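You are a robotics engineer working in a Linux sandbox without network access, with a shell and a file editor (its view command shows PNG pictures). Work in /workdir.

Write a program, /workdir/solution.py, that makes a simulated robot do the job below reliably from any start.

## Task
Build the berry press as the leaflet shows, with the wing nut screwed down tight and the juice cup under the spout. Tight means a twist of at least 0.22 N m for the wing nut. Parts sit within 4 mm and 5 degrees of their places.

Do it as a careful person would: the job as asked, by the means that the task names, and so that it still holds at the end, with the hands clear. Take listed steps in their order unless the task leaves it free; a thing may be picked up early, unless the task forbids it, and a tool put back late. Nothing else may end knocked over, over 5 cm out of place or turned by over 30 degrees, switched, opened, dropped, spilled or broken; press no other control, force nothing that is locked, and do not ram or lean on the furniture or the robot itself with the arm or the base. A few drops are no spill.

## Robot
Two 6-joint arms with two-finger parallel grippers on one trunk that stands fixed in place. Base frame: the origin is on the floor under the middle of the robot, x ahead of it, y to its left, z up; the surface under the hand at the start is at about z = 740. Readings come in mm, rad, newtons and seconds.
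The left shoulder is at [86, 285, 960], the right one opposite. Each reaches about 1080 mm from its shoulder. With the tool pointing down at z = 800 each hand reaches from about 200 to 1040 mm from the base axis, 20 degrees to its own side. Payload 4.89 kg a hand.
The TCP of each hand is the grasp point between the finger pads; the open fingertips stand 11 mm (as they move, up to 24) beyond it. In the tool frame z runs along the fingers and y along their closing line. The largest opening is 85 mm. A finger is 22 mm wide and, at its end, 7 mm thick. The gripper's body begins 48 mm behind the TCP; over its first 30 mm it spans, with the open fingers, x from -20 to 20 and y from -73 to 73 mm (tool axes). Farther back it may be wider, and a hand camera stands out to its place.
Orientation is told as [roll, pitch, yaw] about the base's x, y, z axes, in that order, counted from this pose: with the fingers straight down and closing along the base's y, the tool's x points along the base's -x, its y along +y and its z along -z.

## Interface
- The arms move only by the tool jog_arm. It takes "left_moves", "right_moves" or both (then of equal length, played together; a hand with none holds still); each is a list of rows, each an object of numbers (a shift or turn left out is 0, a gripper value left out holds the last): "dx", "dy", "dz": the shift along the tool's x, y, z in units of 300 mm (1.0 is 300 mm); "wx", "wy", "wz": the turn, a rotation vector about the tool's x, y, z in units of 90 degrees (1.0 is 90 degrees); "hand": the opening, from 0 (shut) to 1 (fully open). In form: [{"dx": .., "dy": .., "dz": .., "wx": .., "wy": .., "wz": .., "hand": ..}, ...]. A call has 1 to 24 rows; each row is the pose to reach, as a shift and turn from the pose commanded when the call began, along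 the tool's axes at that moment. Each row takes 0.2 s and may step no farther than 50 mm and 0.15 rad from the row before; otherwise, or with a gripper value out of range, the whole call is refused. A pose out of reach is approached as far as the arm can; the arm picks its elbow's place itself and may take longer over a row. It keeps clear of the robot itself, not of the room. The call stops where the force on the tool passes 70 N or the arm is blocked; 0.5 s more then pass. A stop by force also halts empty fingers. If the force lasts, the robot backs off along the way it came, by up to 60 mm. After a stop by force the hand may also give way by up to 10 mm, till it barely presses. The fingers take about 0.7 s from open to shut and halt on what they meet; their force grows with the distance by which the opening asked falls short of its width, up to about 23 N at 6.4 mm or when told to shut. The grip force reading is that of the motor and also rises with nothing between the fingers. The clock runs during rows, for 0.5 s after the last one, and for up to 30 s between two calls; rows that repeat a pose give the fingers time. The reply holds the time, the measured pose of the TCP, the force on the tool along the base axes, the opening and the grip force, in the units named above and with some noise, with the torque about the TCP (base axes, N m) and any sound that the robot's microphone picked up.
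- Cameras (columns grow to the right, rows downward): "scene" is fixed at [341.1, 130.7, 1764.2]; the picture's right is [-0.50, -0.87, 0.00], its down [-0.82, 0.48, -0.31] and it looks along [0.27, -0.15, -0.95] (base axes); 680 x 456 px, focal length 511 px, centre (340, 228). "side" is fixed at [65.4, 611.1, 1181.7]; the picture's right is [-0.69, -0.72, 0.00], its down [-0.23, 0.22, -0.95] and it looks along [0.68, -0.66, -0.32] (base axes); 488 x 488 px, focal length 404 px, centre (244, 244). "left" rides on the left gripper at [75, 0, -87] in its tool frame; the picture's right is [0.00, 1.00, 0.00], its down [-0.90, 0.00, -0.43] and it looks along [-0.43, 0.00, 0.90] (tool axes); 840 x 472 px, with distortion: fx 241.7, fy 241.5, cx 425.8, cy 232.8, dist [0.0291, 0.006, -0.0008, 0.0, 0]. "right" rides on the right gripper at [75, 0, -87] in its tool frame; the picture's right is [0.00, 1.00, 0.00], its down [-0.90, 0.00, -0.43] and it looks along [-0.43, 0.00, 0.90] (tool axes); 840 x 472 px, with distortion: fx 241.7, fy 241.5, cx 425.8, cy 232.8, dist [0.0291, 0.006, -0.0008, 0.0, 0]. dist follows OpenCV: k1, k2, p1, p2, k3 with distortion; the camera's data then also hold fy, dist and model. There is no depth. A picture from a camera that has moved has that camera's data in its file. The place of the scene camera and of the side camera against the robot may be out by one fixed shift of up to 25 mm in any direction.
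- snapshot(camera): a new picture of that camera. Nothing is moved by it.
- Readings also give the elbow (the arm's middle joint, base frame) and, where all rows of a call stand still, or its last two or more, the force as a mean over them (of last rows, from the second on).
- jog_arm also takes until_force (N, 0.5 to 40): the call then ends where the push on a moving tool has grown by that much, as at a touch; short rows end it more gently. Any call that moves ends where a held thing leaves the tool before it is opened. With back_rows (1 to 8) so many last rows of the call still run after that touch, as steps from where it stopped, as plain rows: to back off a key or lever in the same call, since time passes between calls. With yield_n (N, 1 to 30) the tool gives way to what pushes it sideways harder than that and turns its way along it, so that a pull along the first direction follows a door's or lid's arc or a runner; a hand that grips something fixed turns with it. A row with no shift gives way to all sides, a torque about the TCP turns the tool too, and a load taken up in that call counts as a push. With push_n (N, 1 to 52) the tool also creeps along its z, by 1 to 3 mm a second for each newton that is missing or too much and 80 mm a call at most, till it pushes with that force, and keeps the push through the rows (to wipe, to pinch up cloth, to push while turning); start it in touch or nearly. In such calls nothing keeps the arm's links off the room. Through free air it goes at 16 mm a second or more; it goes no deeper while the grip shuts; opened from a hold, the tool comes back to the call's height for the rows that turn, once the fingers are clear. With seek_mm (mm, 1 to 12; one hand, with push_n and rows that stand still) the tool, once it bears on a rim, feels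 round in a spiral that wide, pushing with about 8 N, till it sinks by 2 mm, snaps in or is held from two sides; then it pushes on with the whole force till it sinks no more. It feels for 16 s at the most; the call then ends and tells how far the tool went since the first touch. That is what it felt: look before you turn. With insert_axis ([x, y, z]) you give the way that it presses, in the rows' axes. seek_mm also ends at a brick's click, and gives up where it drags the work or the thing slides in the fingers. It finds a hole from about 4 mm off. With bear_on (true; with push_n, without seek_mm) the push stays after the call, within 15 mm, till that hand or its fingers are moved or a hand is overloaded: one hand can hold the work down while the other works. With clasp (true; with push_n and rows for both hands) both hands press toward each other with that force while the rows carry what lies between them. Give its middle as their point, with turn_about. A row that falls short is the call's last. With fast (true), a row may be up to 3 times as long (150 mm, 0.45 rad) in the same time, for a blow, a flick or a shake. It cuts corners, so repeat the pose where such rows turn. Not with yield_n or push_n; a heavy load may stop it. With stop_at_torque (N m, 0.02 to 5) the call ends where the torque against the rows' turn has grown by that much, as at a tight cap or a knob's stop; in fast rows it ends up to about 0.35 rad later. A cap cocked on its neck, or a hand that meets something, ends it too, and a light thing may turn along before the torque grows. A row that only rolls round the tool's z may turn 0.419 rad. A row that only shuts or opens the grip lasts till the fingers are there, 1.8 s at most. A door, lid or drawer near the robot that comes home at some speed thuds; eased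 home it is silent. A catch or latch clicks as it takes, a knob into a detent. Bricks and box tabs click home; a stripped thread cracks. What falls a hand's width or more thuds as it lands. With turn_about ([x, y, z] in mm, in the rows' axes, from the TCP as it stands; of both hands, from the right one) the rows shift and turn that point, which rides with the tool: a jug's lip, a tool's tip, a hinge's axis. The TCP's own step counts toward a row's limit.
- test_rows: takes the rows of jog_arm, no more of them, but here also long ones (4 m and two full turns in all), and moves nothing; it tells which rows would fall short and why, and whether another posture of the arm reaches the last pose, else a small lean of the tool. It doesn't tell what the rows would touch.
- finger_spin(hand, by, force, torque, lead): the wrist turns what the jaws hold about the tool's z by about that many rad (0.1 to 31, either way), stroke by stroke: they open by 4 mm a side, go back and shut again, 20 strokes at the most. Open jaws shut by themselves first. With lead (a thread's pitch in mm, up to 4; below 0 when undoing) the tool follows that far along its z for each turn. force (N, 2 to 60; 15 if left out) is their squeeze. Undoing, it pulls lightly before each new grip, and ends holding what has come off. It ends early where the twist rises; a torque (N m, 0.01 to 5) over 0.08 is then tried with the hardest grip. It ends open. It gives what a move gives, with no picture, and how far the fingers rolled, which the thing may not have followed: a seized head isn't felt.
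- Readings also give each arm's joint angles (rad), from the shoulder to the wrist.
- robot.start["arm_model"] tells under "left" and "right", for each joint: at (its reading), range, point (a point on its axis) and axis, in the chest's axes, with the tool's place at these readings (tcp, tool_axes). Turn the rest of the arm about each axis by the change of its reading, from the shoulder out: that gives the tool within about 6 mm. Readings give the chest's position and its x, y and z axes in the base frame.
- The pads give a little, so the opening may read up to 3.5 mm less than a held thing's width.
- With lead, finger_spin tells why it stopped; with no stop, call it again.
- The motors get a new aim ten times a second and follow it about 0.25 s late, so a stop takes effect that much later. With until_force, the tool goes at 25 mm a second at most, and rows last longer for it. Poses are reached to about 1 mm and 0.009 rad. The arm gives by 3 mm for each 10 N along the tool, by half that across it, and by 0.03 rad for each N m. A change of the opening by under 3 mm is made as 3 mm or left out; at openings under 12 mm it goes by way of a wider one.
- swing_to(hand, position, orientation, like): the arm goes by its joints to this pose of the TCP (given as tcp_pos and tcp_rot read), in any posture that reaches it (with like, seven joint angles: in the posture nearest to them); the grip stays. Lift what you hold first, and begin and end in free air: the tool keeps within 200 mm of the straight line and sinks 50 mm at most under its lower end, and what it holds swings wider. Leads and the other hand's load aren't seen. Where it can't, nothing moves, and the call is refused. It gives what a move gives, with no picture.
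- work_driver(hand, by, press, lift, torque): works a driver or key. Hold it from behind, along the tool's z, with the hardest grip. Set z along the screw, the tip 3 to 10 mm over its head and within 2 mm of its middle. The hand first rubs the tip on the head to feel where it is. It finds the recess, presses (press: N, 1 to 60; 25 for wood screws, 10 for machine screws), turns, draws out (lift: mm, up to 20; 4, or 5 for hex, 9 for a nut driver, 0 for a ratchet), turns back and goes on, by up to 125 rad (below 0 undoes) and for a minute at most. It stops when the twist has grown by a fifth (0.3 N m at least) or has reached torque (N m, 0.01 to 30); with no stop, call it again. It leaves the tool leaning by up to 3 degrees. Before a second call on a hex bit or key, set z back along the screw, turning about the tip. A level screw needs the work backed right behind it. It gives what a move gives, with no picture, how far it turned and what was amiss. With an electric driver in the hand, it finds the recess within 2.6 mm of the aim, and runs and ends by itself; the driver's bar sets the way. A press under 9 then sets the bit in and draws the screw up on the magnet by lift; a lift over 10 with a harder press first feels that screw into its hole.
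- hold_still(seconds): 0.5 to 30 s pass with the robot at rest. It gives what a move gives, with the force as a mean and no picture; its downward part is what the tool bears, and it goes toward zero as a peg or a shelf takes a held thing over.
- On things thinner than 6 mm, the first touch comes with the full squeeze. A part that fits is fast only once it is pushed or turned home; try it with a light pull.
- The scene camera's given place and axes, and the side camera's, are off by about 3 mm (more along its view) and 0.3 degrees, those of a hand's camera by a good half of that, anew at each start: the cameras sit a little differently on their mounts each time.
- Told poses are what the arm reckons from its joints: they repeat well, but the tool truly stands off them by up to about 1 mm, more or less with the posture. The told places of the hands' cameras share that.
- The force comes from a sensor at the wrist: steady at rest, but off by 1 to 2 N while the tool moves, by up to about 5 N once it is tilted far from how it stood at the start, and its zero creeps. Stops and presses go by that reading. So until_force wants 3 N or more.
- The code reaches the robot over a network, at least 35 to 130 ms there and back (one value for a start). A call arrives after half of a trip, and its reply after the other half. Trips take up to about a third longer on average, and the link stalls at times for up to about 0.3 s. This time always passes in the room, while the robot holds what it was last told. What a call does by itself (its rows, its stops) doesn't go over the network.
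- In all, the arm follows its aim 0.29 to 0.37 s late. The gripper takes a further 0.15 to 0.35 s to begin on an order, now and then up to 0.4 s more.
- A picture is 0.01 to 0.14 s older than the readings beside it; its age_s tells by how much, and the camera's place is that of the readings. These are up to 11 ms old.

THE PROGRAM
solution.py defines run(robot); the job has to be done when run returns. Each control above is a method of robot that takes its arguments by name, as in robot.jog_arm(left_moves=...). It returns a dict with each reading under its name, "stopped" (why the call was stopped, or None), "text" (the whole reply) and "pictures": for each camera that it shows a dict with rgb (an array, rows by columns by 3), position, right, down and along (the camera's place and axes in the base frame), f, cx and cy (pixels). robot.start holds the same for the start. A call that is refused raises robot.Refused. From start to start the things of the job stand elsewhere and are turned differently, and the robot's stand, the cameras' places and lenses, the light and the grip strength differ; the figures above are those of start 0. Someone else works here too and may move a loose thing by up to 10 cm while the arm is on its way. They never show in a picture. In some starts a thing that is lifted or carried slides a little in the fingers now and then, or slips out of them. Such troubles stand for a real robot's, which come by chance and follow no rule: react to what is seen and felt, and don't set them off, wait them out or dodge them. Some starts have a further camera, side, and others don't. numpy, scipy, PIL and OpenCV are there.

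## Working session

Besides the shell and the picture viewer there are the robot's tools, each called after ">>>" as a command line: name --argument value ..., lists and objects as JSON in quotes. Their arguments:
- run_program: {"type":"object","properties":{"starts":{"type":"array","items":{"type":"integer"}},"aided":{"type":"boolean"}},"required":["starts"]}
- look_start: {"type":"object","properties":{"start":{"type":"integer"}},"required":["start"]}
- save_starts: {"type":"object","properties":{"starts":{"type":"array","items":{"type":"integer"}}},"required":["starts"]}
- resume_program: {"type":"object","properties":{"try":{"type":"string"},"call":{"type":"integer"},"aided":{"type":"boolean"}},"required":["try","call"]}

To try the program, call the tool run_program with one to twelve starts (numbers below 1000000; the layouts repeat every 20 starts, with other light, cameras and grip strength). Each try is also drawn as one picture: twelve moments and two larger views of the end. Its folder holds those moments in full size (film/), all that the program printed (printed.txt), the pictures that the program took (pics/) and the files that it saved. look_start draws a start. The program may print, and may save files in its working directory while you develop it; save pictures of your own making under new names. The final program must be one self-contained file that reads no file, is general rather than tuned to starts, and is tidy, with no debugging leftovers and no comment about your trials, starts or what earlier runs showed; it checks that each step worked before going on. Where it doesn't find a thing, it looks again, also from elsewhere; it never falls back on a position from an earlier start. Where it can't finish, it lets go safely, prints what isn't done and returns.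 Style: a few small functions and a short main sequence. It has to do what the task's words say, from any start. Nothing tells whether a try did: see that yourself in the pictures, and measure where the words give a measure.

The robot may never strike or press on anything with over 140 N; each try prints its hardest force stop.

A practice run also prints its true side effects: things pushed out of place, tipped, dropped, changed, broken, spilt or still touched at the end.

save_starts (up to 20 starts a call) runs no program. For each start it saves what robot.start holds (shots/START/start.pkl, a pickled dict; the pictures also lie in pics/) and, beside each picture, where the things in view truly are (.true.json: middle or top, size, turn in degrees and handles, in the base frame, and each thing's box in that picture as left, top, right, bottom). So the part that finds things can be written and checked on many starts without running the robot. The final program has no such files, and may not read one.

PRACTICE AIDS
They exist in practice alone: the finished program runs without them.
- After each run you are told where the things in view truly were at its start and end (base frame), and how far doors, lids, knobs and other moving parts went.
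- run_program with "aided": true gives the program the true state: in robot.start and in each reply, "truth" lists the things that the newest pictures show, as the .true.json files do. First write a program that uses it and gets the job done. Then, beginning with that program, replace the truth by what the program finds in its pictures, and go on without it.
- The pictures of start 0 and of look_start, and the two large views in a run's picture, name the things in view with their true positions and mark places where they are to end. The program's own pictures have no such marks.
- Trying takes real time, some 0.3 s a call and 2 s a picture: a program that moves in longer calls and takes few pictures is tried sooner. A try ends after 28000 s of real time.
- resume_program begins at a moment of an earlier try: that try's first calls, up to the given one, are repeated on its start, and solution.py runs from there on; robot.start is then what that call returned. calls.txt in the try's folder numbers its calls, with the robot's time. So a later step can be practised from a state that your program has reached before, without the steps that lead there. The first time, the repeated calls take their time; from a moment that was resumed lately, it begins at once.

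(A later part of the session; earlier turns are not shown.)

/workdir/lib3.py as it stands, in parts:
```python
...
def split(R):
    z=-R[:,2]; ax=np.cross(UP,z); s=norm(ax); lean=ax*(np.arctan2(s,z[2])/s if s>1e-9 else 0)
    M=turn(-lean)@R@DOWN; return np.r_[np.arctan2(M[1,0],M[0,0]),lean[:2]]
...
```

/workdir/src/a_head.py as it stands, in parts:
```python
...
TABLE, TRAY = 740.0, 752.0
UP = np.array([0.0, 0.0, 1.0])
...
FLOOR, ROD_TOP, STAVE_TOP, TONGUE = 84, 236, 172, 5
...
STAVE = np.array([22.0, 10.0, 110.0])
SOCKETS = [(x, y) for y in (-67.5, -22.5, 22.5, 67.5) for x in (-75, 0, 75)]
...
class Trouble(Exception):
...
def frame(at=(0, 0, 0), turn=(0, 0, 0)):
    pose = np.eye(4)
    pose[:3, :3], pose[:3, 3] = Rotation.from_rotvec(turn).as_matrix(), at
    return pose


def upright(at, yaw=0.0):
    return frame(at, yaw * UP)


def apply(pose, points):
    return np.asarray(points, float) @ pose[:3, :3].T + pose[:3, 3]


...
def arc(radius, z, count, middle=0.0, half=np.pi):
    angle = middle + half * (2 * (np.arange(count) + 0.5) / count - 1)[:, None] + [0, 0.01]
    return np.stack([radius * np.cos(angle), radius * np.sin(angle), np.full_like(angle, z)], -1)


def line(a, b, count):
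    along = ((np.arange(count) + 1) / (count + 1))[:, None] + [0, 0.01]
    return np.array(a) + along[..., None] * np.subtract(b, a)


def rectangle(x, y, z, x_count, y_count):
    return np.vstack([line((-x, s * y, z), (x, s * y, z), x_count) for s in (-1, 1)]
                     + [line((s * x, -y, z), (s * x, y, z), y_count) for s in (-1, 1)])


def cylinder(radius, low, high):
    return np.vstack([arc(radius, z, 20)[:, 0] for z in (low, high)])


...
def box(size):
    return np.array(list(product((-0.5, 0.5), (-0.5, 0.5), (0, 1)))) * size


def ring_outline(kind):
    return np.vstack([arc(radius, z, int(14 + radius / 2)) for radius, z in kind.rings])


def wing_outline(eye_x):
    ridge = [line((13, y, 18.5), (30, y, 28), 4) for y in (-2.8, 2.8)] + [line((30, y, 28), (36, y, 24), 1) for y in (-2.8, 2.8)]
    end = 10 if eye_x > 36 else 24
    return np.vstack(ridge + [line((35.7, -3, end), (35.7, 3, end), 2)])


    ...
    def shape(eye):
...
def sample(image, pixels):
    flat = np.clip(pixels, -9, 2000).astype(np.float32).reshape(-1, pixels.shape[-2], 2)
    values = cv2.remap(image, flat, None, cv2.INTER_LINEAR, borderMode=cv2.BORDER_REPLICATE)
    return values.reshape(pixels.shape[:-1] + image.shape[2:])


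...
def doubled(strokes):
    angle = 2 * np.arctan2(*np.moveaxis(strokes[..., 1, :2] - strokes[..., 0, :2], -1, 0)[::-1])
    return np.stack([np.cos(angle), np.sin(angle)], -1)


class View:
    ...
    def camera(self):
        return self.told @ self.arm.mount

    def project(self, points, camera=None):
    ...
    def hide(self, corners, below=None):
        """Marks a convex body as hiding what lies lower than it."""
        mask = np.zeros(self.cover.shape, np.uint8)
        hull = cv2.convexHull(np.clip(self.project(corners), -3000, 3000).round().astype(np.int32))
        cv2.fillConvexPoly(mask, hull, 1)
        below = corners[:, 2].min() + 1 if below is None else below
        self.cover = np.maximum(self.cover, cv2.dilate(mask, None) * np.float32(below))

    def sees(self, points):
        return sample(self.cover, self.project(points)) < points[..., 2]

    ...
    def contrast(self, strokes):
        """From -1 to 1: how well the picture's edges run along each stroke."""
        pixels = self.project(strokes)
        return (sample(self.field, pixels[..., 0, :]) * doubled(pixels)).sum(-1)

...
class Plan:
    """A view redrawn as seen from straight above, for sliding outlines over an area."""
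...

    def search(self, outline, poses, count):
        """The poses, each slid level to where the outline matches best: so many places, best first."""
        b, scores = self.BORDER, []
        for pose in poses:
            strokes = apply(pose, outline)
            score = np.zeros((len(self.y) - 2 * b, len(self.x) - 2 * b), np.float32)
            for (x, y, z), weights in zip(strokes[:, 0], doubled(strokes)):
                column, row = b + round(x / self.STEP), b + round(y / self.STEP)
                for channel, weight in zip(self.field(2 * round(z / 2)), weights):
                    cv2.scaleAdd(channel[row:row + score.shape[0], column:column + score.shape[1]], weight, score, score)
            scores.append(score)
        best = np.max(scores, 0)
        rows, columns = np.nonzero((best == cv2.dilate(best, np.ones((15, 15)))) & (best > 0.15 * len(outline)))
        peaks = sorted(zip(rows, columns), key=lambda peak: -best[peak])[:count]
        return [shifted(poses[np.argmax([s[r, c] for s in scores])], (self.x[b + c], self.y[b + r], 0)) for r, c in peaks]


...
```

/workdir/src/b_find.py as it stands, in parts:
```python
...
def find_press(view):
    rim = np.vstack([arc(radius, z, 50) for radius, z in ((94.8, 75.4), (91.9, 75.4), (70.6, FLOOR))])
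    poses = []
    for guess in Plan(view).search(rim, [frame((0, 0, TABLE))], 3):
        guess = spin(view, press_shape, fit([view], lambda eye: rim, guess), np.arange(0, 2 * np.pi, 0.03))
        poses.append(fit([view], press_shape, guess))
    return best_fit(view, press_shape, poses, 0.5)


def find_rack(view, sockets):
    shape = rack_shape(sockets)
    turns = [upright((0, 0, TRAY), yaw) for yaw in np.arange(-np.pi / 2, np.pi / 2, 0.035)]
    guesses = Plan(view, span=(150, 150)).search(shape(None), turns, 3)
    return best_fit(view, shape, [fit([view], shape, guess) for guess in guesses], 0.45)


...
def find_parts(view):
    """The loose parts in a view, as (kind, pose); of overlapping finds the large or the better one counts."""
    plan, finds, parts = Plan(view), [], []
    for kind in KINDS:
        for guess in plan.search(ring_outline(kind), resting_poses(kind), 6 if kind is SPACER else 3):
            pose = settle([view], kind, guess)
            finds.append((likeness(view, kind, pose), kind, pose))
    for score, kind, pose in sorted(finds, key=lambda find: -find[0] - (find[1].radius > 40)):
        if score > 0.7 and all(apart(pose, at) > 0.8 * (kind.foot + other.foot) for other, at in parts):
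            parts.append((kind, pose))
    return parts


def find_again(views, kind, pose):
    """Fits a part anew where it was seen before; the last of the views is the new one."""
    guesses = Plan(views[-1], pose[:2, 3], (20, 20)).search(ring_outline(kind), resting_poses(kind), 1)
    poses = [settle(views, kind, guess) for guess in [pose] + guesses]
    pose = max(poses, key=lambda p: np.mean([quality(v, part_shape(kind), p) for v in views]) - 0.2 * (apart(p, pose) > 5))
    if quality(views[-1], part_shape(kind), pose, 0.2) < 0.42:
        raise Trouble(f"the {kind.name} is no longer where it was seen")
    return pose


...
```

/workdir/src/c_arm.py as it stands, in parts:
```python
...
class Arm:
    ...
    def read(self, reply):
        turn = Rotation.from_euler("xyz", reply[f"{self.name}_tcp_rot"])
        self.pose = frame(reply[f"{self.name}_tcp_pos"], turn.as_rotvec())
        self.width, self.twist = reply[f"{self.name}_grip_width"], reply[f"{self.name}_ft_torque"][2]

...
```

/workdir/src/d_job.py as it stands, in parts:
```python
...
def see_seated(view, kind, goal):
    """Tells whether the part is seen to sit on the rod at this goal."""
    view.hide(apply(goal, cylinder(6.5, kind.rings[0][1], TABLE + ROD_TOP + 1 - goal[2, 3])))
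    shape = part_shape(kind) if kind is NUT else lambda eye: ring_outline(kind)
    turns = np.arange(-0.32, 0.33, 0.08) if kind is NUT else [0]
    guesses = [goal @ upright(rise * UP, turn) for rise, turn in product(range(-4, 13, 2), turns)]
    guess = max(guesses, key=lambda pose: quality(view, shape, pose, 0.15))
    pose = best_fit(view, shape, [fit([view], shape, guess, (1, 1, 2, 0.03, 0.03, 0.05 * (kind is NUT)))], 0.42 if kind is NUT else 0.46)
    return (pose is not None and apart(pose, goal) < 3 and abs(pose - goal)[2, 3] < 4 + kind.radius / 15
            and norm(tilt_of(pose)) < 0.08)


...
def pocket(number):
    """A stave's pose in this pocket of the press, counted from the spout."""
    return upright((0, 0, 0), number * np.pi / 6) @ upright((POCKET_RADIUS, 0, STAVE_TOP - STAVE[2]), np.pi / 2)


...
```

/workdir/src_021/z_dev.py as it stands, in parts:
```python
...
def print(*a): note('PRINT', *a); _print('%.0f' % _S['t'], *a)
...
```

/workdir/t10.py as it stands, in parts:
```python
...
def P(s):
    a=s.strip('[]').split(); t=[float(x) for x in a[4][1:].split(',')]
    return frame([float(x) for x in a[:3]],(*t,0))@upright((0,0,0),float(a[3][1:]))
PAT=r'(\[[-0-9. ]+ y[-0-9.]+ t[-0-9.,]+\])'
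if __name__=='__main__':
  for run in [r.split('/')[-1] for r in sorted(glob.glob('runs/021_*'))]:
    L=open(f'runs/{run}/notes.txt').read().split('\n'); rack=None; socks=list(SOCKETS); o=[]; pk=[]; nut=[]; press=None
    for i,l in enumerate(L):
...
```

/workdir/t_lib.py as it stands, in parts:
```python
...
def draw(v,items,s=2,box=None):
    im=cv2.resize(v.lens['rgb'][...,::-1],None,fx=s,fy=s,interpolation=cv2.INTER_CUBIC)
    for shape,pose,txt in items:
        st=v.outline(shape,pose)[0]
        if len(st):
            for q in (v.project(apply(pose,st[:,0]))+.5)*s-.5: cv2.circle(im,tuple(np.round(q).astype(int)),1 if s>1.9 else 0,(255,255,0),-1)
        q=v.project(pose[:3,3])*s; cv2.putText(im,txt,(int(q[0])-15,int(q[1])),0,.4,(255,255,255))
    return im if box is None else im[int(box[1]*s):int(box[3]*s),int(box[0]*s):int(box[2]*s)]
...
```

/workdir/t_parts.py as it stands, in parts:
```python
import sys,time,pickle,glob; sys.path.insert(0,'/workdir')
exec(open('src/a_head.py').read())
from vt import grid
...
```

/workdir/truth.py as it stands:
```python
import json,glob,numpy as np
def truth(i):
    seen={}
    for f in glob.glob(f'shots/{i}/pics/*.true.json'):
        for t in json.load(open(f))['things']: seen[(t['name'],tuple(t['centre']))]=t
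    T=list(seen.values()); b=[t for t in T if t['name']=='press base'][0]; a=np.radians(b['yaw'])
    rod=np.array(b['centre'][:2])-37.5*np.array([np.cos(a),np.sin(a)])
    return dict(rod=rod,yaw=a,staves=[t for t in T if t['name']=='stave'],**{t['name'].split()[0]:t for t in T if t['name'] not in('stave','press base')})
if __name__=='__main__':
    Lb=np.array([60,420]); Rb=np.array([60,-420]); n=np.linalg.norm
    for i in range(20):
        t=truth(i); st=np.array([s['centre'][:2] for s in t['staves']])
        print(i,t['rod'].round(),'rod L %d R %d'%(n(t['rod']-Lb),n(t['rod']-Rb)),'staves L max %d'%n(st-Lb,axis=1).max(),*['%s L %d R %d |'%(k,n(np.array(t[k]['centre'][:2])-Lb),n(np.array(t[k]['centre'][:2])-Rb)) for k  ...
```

View /workdir/v/a.png

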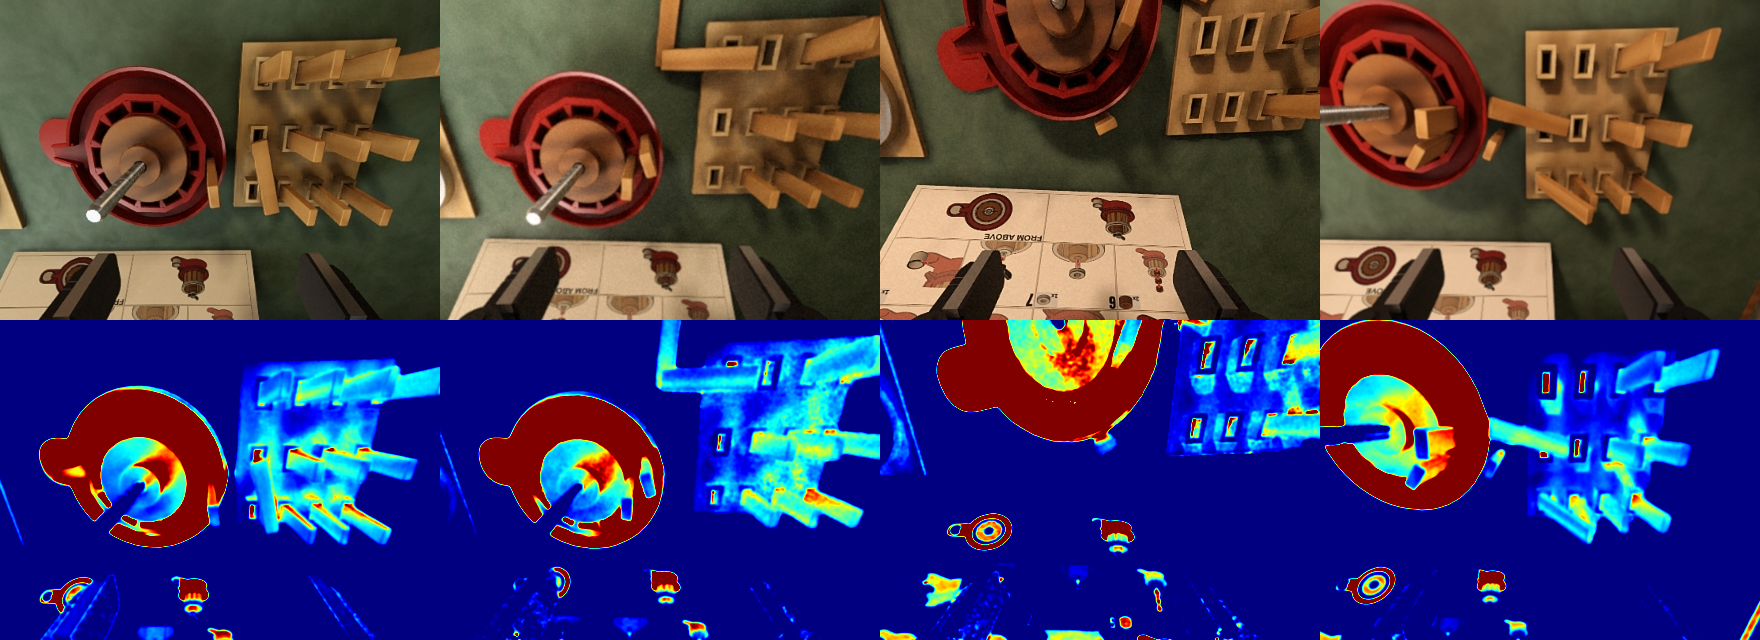

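```bash
cd /workdir; cat > src/b_stray.py <<'E'
# ---------------------------------------------------------------- finding a fallen stave
# Here a stave's origin is its middle.

def stave_edges():
    """Strokes along the twelve edges of a stave, and for each the two faces that meet there."""
    strokes, faces = [], []
    for signs in product((-1, 0, 1), repeat=3):
        if signs.count(0) == 1:
            along, count = np.equal(signs, 0), 7 if signs[2] == 0 else 1
            strokes.append(line((signs - 1.1 * along) * STAVE / 2, (signs + 1.1 * along) * STAVE / 2, count))
            faces += [signs] * count
    return np.vstack(strokes), np.array(faces)


EDGES, FACES = stave_edges()


def on_silhouette(eye):
    return (eye[..., None, :] * FACES > STAVE / 2).sum(-1) == 1


def fallen_shape(eye):
    return EDGES[on_silhouette(eye)]


def fallen_scores(views, poses):
    """How much each pose looks like a stave: edges round it, and plain wood within."""
    turns, middles = poses[:, :3, :3].transpose(0, 2, 1), poses[:, None, :3, 3]
    strokes = (EDGES.reshape(-1, 3) @ turns + middles).reshape(len(poses), -1, 2, 3)
    spine = np.linspace(-46, 46, 9)[:, None] * UP @ turns + middles
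    sums = np.zeros((4, len(poses)))
    for view in views:
        eyes = (turns @ (view.camera[:3, 3] - middles).transpose(0, 2, 1))[..., 0]
        weights = on_silhouette(eyes) * view.sees(strokes[:, :, 0])
        red, green, blue = np.moveaxis(sample(view.image, view.project(spine)), -1, 0)
        seen, wood = view.sees(spine), (red > 1.06 * green) & (red < 1.55 * green) & (green > 1.1 * blue)
        sums += [part.sum(1) for part in (view.contrast(strokes) * weights, weights, seen & ~wood, seen)]
    sunk = (TABLE - 2 - strokes[..., 2].min((1, 2))).clip(0)
    return sums[0] / (sums[1] + 3 * len(views)) - sums[2] / (sums[3] + 1) - 0.05 * sunk


def scattered(pose, shifts, turns):
    poses = np.tile(pose, (len(shifts), 1, 1))
    poses[:, :3, :3], poses[:, :3, 3] = turns.as_matrix() @ pose[:3, :3], pose[:3, 3] + shifts
    return poses


def climb(views, pose, random):
    """Improves a stave's pose by ever smaller random steps."""
    for size in np.geomspace(1, 0.15, 8):
        steps = size * random.normal(size=(120, 6)) * (2, 2, 14, 0.05, 0.05, 0.4) * (random.random((120, 6)) < 0.5)
        poses = scattered(pose, steps[:, :3] @ pose[:3, :3].T, Rotation.from_rotvec(steps[:, 3:] @ pose[:3, :3].T))
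        pose = poses[fallen_scores(views, poses).argmax()]
    return pose


def find_fallen(views, middle):
    """Takes the bars in each view, and tries each at all heights and slopes against the other views."""
    random, finds = np.random.default_rng(0), []
    bars = [upright((0, 0, TABLE + 25), yaw) @ frame(turn=(0, np.pi / 2, 0)) @ upright((0, 0, 0), roll)
            for yaw in np.arange(0, np.pi, 0.07) for roll in (0, np.pi / 2)]
    for view in views:
        for bar in Plan(view, middle, (220, 260)).search(lambda eye: fallen_shape(np.round(eye / 300) * 300), bars, 8):
            sight = view.camera[:3, 3] - bar[:3, 3]
            across = np.cross(sight, bar[:3, 2])
            rise, slope, roll = random.uniform((-0.07, -1.2, -1.6), (0.3, 1.2, 1.6), (900, 3)).T[..., None] * random.random((3, 900, 1))
            turns = Rotation.from_rotvec(slope * across / norm(across)) * Rotation.from_rotvec(roll * bar[:3, 2])
            poses = scattered(bar, rise * sight, turns)
            scores = fallen_scores(views, poses)
            finds.append((scores.max(), poses[scores.argmax()]))
    return [climb(views, pose, random) for _, pose in sorted(finds, key=lambda find: -find[0])[:12]]


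E
python3 - <<'E'
def sub(f,a,b):
    s=open(f).read(); assert s.count(a)==1,(f,a,s.count(a)); open(f,'w').write(s.replace(a,b))
A='src/a_head.py'; B='src/b_find.py'
sub(A,'''    def search(self, outline, poses, count):
        """The poses, each slid level to where the outline matches best: so many places, best first."""
        b, scores = self.BORDER, []
        for pose in poses:
            strokes = apply(pose, outline)
            score = np.zeros((len(self.y) - 2 * b, len(self.x) - 2 * b), np.float32)
            for (x, y, z), weights in zip(strokes[:, 0], doubled(strokes)):
''','''    def search(self, shape, poses, count):
        """The poses, each slid level to where the shape matches best: so many places, best first."""
        b, scores = self.BORDER, []
        eye = self.view.camera[:3, 3] - (self.x.mean(), self.y.mean(), 0)
        for pose in poses:
            strokes = apply(pose, shape(apply(inv(pose), eye)))
            score = np.zeros((len(self.y) - 2 * b, len(self.x) - 2 * b), np.float32)
            directions = doubled((strokes - eye) / (eye[2] - strokes[..., 2:])) / len(strokes)
            for (x, y, z), weights in zip(strokes[:, 0], directions):
''')
sub(A,"(best > 0.15 * len(outline))","(best > 0.15)")
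sub(B,"Plan(view).search(rim, [","Plan(view).search(lambda eye: rim, [")
sub(B,".search(shape(None), turns, 3)",".search(shape, turns, 3)")
sub(B,"plan.search(ring_outline(kind), resting","plan.search(top_shape(kind), resting")
sub(B,"(20, 20)).search(ring_outline(kind), resting","(20, 20)).search(top_shape(kind), resting")
sub(A,'''def wing_outline(eye_x):''','''def top_shape(kind):
    outline = ring_outline(kind)
    return lambda eye: outline


def wing_outline(eye_x):''')
sub('src/d_job.py',"else lambda eye: ring_outline(kind)","else top_shape(kind)")
E
cat > t15.py <<'E'
exec(open('t10.py').read().split("if __name__")[0])
ORDER=(6,5,7,4,8,3,9,2,10,1,11,0)
def cases(pat='020'):
    for r in sorted(glob.glob(f'runs/{pat}_start*')):
        run=r.split('/')[-1]; L=open(r+'/notes.txt').read().split('\n')
        for i,l in enumerate(L):
            if 'DROP' not in l: continue
            ns=eval(re.search(r'(\[\d+(, \d+)+\])',l).group(1)); press,rack=[P(x) for x in re.findall(PAT,l)][1:]; left,done=map(int,l.split()[-2:])
            tr=[]
            for m in L[i+1:]:
                if 'stray' not in m: break
                tr.append(eval(m[m.index('{'):]))
            vs=[view(run,n) for n in ns]
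            for v in vs:
                v.hide(apply(press,cylinder(97,74,76)),TABLE+60); v.hide(apply(press,cylinder(8,FLOOR,ROD_TOP)),9999)
                for k in ORDER[:done]: v.hide(apply(press@pocket(k)@frame((0,0,22)),box(STAVE+(6,6,-20))),9999)
                for s in SOCKETS[12-left:]: v.hide(apply(rack@frame((*s,20)),box(STAVE+(6,6,-18))),9999)
            yield run,vs,press,rack,tr
def mark(v,ps,c,h=110,size=330):
    c=v.project(np.array(c,float)); x,y=int(np.clip(c[0]-h,0,840-2*h)),int(np.clip(c[1]-h,0,472-2*h))
    return cv2.resize(draw(v,[(fallen_shape,p,t) for p,t in ps],2,(x,y,x+2*h,y+2*h)),(size,size),interpolation=cv2.INTER_AREA)
if __name__=='__main__':
  ims=[]
  for run,vs,press,rack,tr in list(cases())[int(sys.argv[1]):int(sys.argv[2])]:
    t0=time.time(); F=np.array(find_fallen(vs,press[:2,3]+(0,80))); S=fallen_scores(vs,F); keep=[]
    for i in np.argsort(-S):
        if all(norm(F[i,:3,3]-F[j,:3,3])>25 for j in keep): keep.append(i)
    def d(p): return min([norm(p[:3,3]-t['centre']) for t in tr],default=99)
    print(run[4:],'%.0fs'%(time.time()-t0),len(tr),*['%.2f(%d,%d,%d t%d d%d)'%(S[i],*(F[i]-press)[:3,3],np.degrees(np.arccos(abs(F[i,2,2]))),d(F[i])) for i in keep[:4]],flush=True)
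    ims.append(mark(vs[0],[(F[i],'%.2f'%S[i]) for i in keep[:4]],press[:3,3]+(0,90,30),130))
  while len(ims)%5: ims.append(ims[0]*0)
  cv2.imwrite(f'v/a{sys.argv[1]}.png',np.vstack([np.hstack(ims[i:i+5]) for i in range(0,len(ims),5)]))
E
(OMP_NUM_THREADS=1 python3 t15.py 0 15 > o1.txt 2>&1 &  OMP_NUM_THREADS=1 python3 t15.py 15 32 > o2.txt 2>&1; wait); cat o1.txt o2.txt
```

```text
start0 3s 0 0.57(-53,131,22 t88 d99) 0.55(-118,178,13 t88 d99) 0.54(21,130,28 t87 d99)
start0 3s 1 0.73(82,56,10 t83 d2) 0.54(21,131,15 t87 d97) 0.54(85,172,16 t89 d116) 0.53(183,26,22 t74 d105)
start0 3s 7 0.60(-171,23,18 t77 d1) 0.59(-117,231,24 t88 d205) 0.57(-52,132,20 t88 d124) 0.54(26,133,12 t81 d95)
start1 3s 1 0.75(-89,47,6 t88 d2) 0.56(154,73,18 t83 d244) 0.54(-92,143,26 t88 d97) 0.51(8,140,15 t86 d134)
start1 3s 1 0.56(-76,143,31 t84 d99) 0.52(11,140,15 t82 d136) 0.50(151,130,25 t72 d254) 0.50(154,88,21 t82 d246)
start1 3s 1 0.68(-89,46,12 t88 d4) 0.53(-78,143,25 t86 d97) 0.52(62,188,17 t81 d206) 0.52(4,142,20 t87 d133)
start12 3s 0 0.51(60,152,27 t84 d99) 0.43(-26,149,33 t85 d99) 0.22(177,-50,109 t30 d99) 0.07(208,-80,39 t46 d99)
start12 3s 0 0.55(49,152,24 t88 d99) 0.52(-26,153,22 t88 d99) 0.47(5,154,18 t86 d99)
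start12 3s 0 0.52(58,155,27 t68 d99) 0.39(112,202,14 t89 d99) 0.36(56,-108,113 t87 d99) 0.10(209,-84,41 t45 d99)
start15 3s 0 0.57(33,122,13 t86 d99) 0.57(235,146,20 t83 d99) 0.53(174,67,23 t80 d99) 0.50(-66,122,19 t83 d99)
start15 3s 2 0.67(39,155,43 t81 d2) 0.55(34,121,13 t89 d42) 0.51(-61,121,25 t88 d106) 0.47(-21,122,25 t85 d69)
start15 3s 2 0.70(39,155,45 t88 d4) 0.53(-51,125,13 t85 d98)
start2 3s 1 0.53(-46,143,20 t80 d131) 0.49(-92,188,27 t86 d177) 0.47(-95,256,14 t86 d238) 0.39(193,-71,59 t42 d246)
start3 3s 1 0.55(42,129,18 t82 d153) 0.53(-46,130,21 t72 d105) 0.48(185,123,15 t84 d275) 0.33(181,63,10 t89 d262)
start4 3s 1 0.71(-3,135,61 t61 d1) 0.61(40,-190,10 t89 d333) 0.61(85,-188,11 t89 d340) 0.49(52,-169,40 t77 d311)
start4 3s 2 0.75(38,138,24 t77 d4) 0.51(68,-171,46 t87 d313) 0.50(98,206,15 t87 d90) 0.50(39,-172,42 t88 d312)
start4 3s 2 0.70(38,138,23 t85 d3) 0.70(-2,138,59 t60 d2) 0.51(-35,225,31 t88 d99) 0.50(42,-182,27 t88 d322)
start5 3s 0 0.53(133,214,16 t83 d99) 0.53(-4,165,22 t83 d99) 0.50(85,-174,41 t82 d99) 0.48(44,-172,38 t85 d99)
start5 3s 1 0.77(-104,135,10 t89 d1) 0.74(-97,133,44 t48 d34) 0.53(-69,205,25 t85 d79) 0.52(89,-172,38 t73 d364)
start5 3s 1 0.83(-104,134,11 t87 d0) 0.54(-4,167,21 t89 d106) 0.54(74,170,15 t79 d183) 0.33(-97,-179,26 t79 d314)
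start6 3s 1 0.64(-157,115,13 t85 d8) 0.52(-78,158,19 t87 d92) 0.51(168,118,15 t87 d327) 0.50(165,89,20 t77 d324)
start6 3s 1 0.68(-157,115,12 t83 d8) 0.63(-144,113,46 t45 d43) 0.51(0,157,25 t89 d164) 0.49(-77,158,20 t88 d92)
start6 3s 2 0.72(-108,147,38 t70 d4) 0.58(-174,103,41 t43 d39) 0.50(0,158,22 t87 d111) 0.49(167,141,19 t86 d278)
start7 3s 1 0.63(15,122,30 t66 d4) 0.53(-51,146,25 t88 d71) 0.49(187,79,20 t81 d178) 0.48(196,104,24 t84 d182)
start7 3s 2 0.77(130,40,8 t89 d3) 0.54(199,104,16 t81 d93) 0.51(14,123,44 t81 d9) 0.49(-46,133,48 t88 d63)
start7 3s 3 0.75(-117,122,14 t88 d3) 0.74(131,40,9 t89 d4) 0.56(14,123,39 t78 d4) 0.56(-101,245,28 t86 d126)
start8 3s 1 0.75(-46,110,19 t85 d6) 0.51(47,146,23 t85 d102) 0.47(200,-142,19 t85 d354)
start8 3s 2 0.75(-51,108,19 t80 d6) 0.59(-109,68,52 t44 d45) 0.53(34,143,25 t89 d93) 0.49(61,146,22 t86 d119)
start8 3s 2 0.52(108,192,20 t85 d180) 0.52(48,145,20 t75 d106) 0.50(210,87,24 t89 d263) 0.50(107,218,15 t87 d192)
start9 3s 2 0.54(218,51,18 t79 d189) 0.52(-15,146,27 t87 d134) 0.50(209,-118,28 t85 d326) 0.50(76,148,14 t86 d81)
start9 3s 2 0.55(126,193,14 t84 d61) 0.53(215,-146,19 t83 d356) 0.50(58,143,41 t78 d72) 0.50(-12,146,27 t86 d131)
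start9 3s 3 0.69(9,145,51 t63 d3) 0.55(208,-94,34 t88 d302) 0.54(216,42,21 t75 d193) 0.54(210,-154,24 t89 d361)
```

View /workdir/v/a0.png

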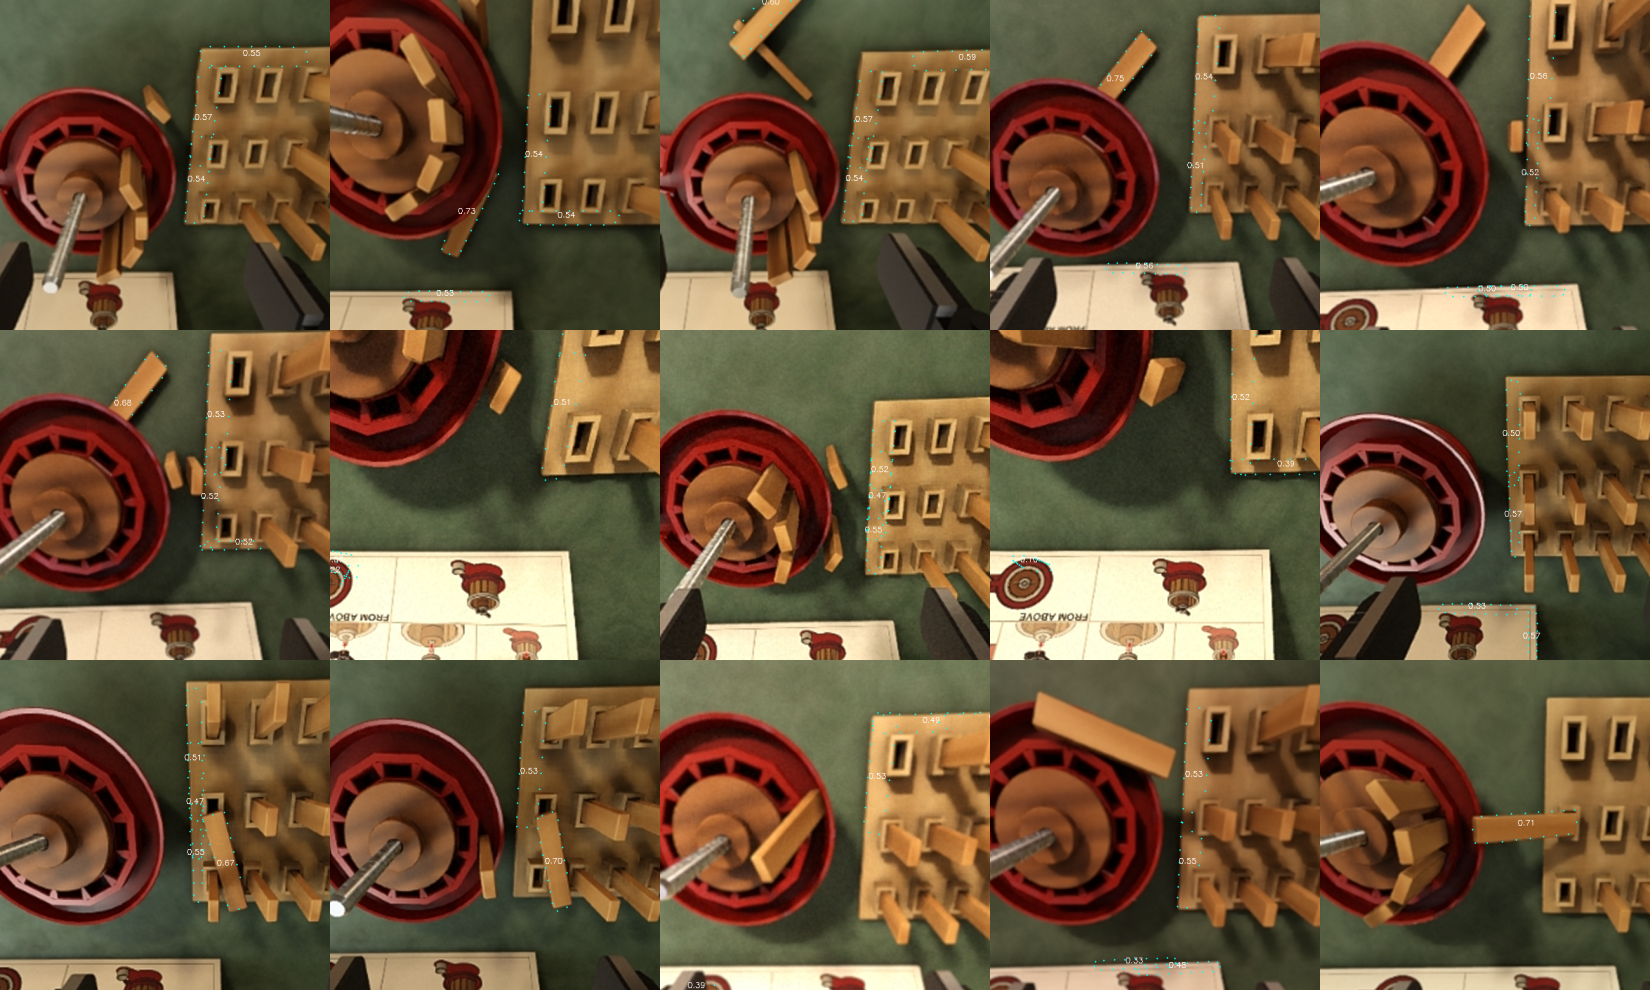

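View /workdir/v/a15.png

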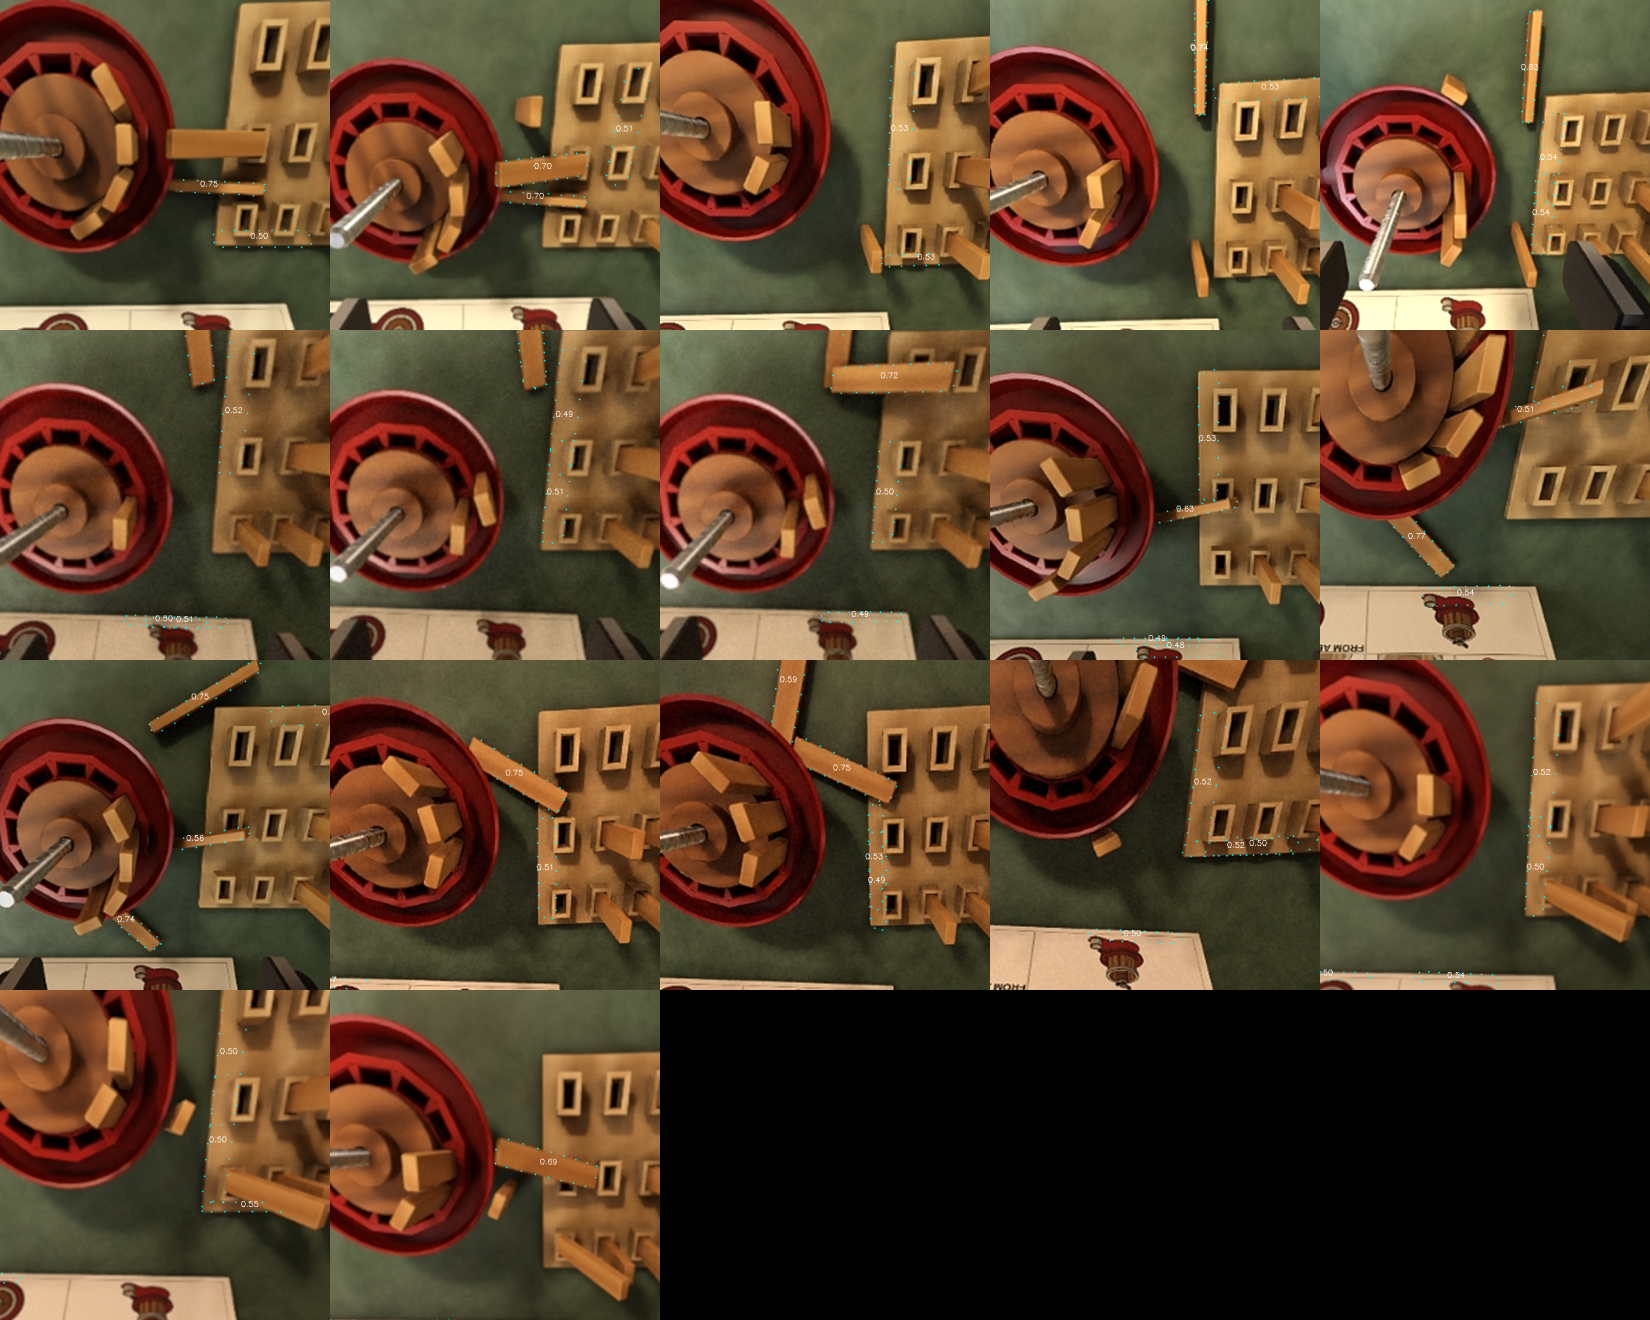

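```bash
cd /workdir; python3 - <<'E'
exec(open('t10.py').read().split("if __name__")[0])
from truth import truth
a=cv2.imread('runs/023_start100/pics/000_side.png') if glob.glob('runs/023_start100/pics/000_side.png') else cv2.imread('start0/pics/000_side.png')
side=cv2.resize(a[170:330,140:340],None,fx=3,fy=3,interpolation=cv2.INTER_CUBIC)
v=view('023_start106',509); press=upright((650.6,149,740),-1.636)
sh=lambda eye: np.vstack([arc(r,z,40) for r,z in((90,5),(95,75.4))])
b=draw(v,[(sh,press,'')],3,(400,160,720,320))
L=open('runs/023_start105/notes.txt').read().split('\n'); l=[x for x in L if '<lambd' in x and '752.0' in x][-2]; n=int(re.search(r'v(\d+)',l).group(1)); rack=P(re.search(PAT,l).group(1))
v=view('023_start105',n); sh=lambda eye: np.vstack([rectangle(a,b,z,6,4)+[x,y,0] for x,y in SOCKETS for a,b,z in((16,10,24),(12,6,24))])
c=draw(v,[(sh,rack,'')],3,(160,60,680,280))
cv2.imwrite('v/a.png',np.vstack([np.hstack([side,b]),c]))
ims=[]
for i in range(20):
    im=cv2.imread(glob.glob(f'shots/{i}/pics/*scene.png')[0]); ims.append(cv2.resize(im,(340,228),interpolation=cv2.INTER_AREA))
cv2.imwrite('v/b.png',np.vstack([np.hstack(ims[i:i+5]) for i in range(0,20,5)]))
E
```

```text
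(no output)
```

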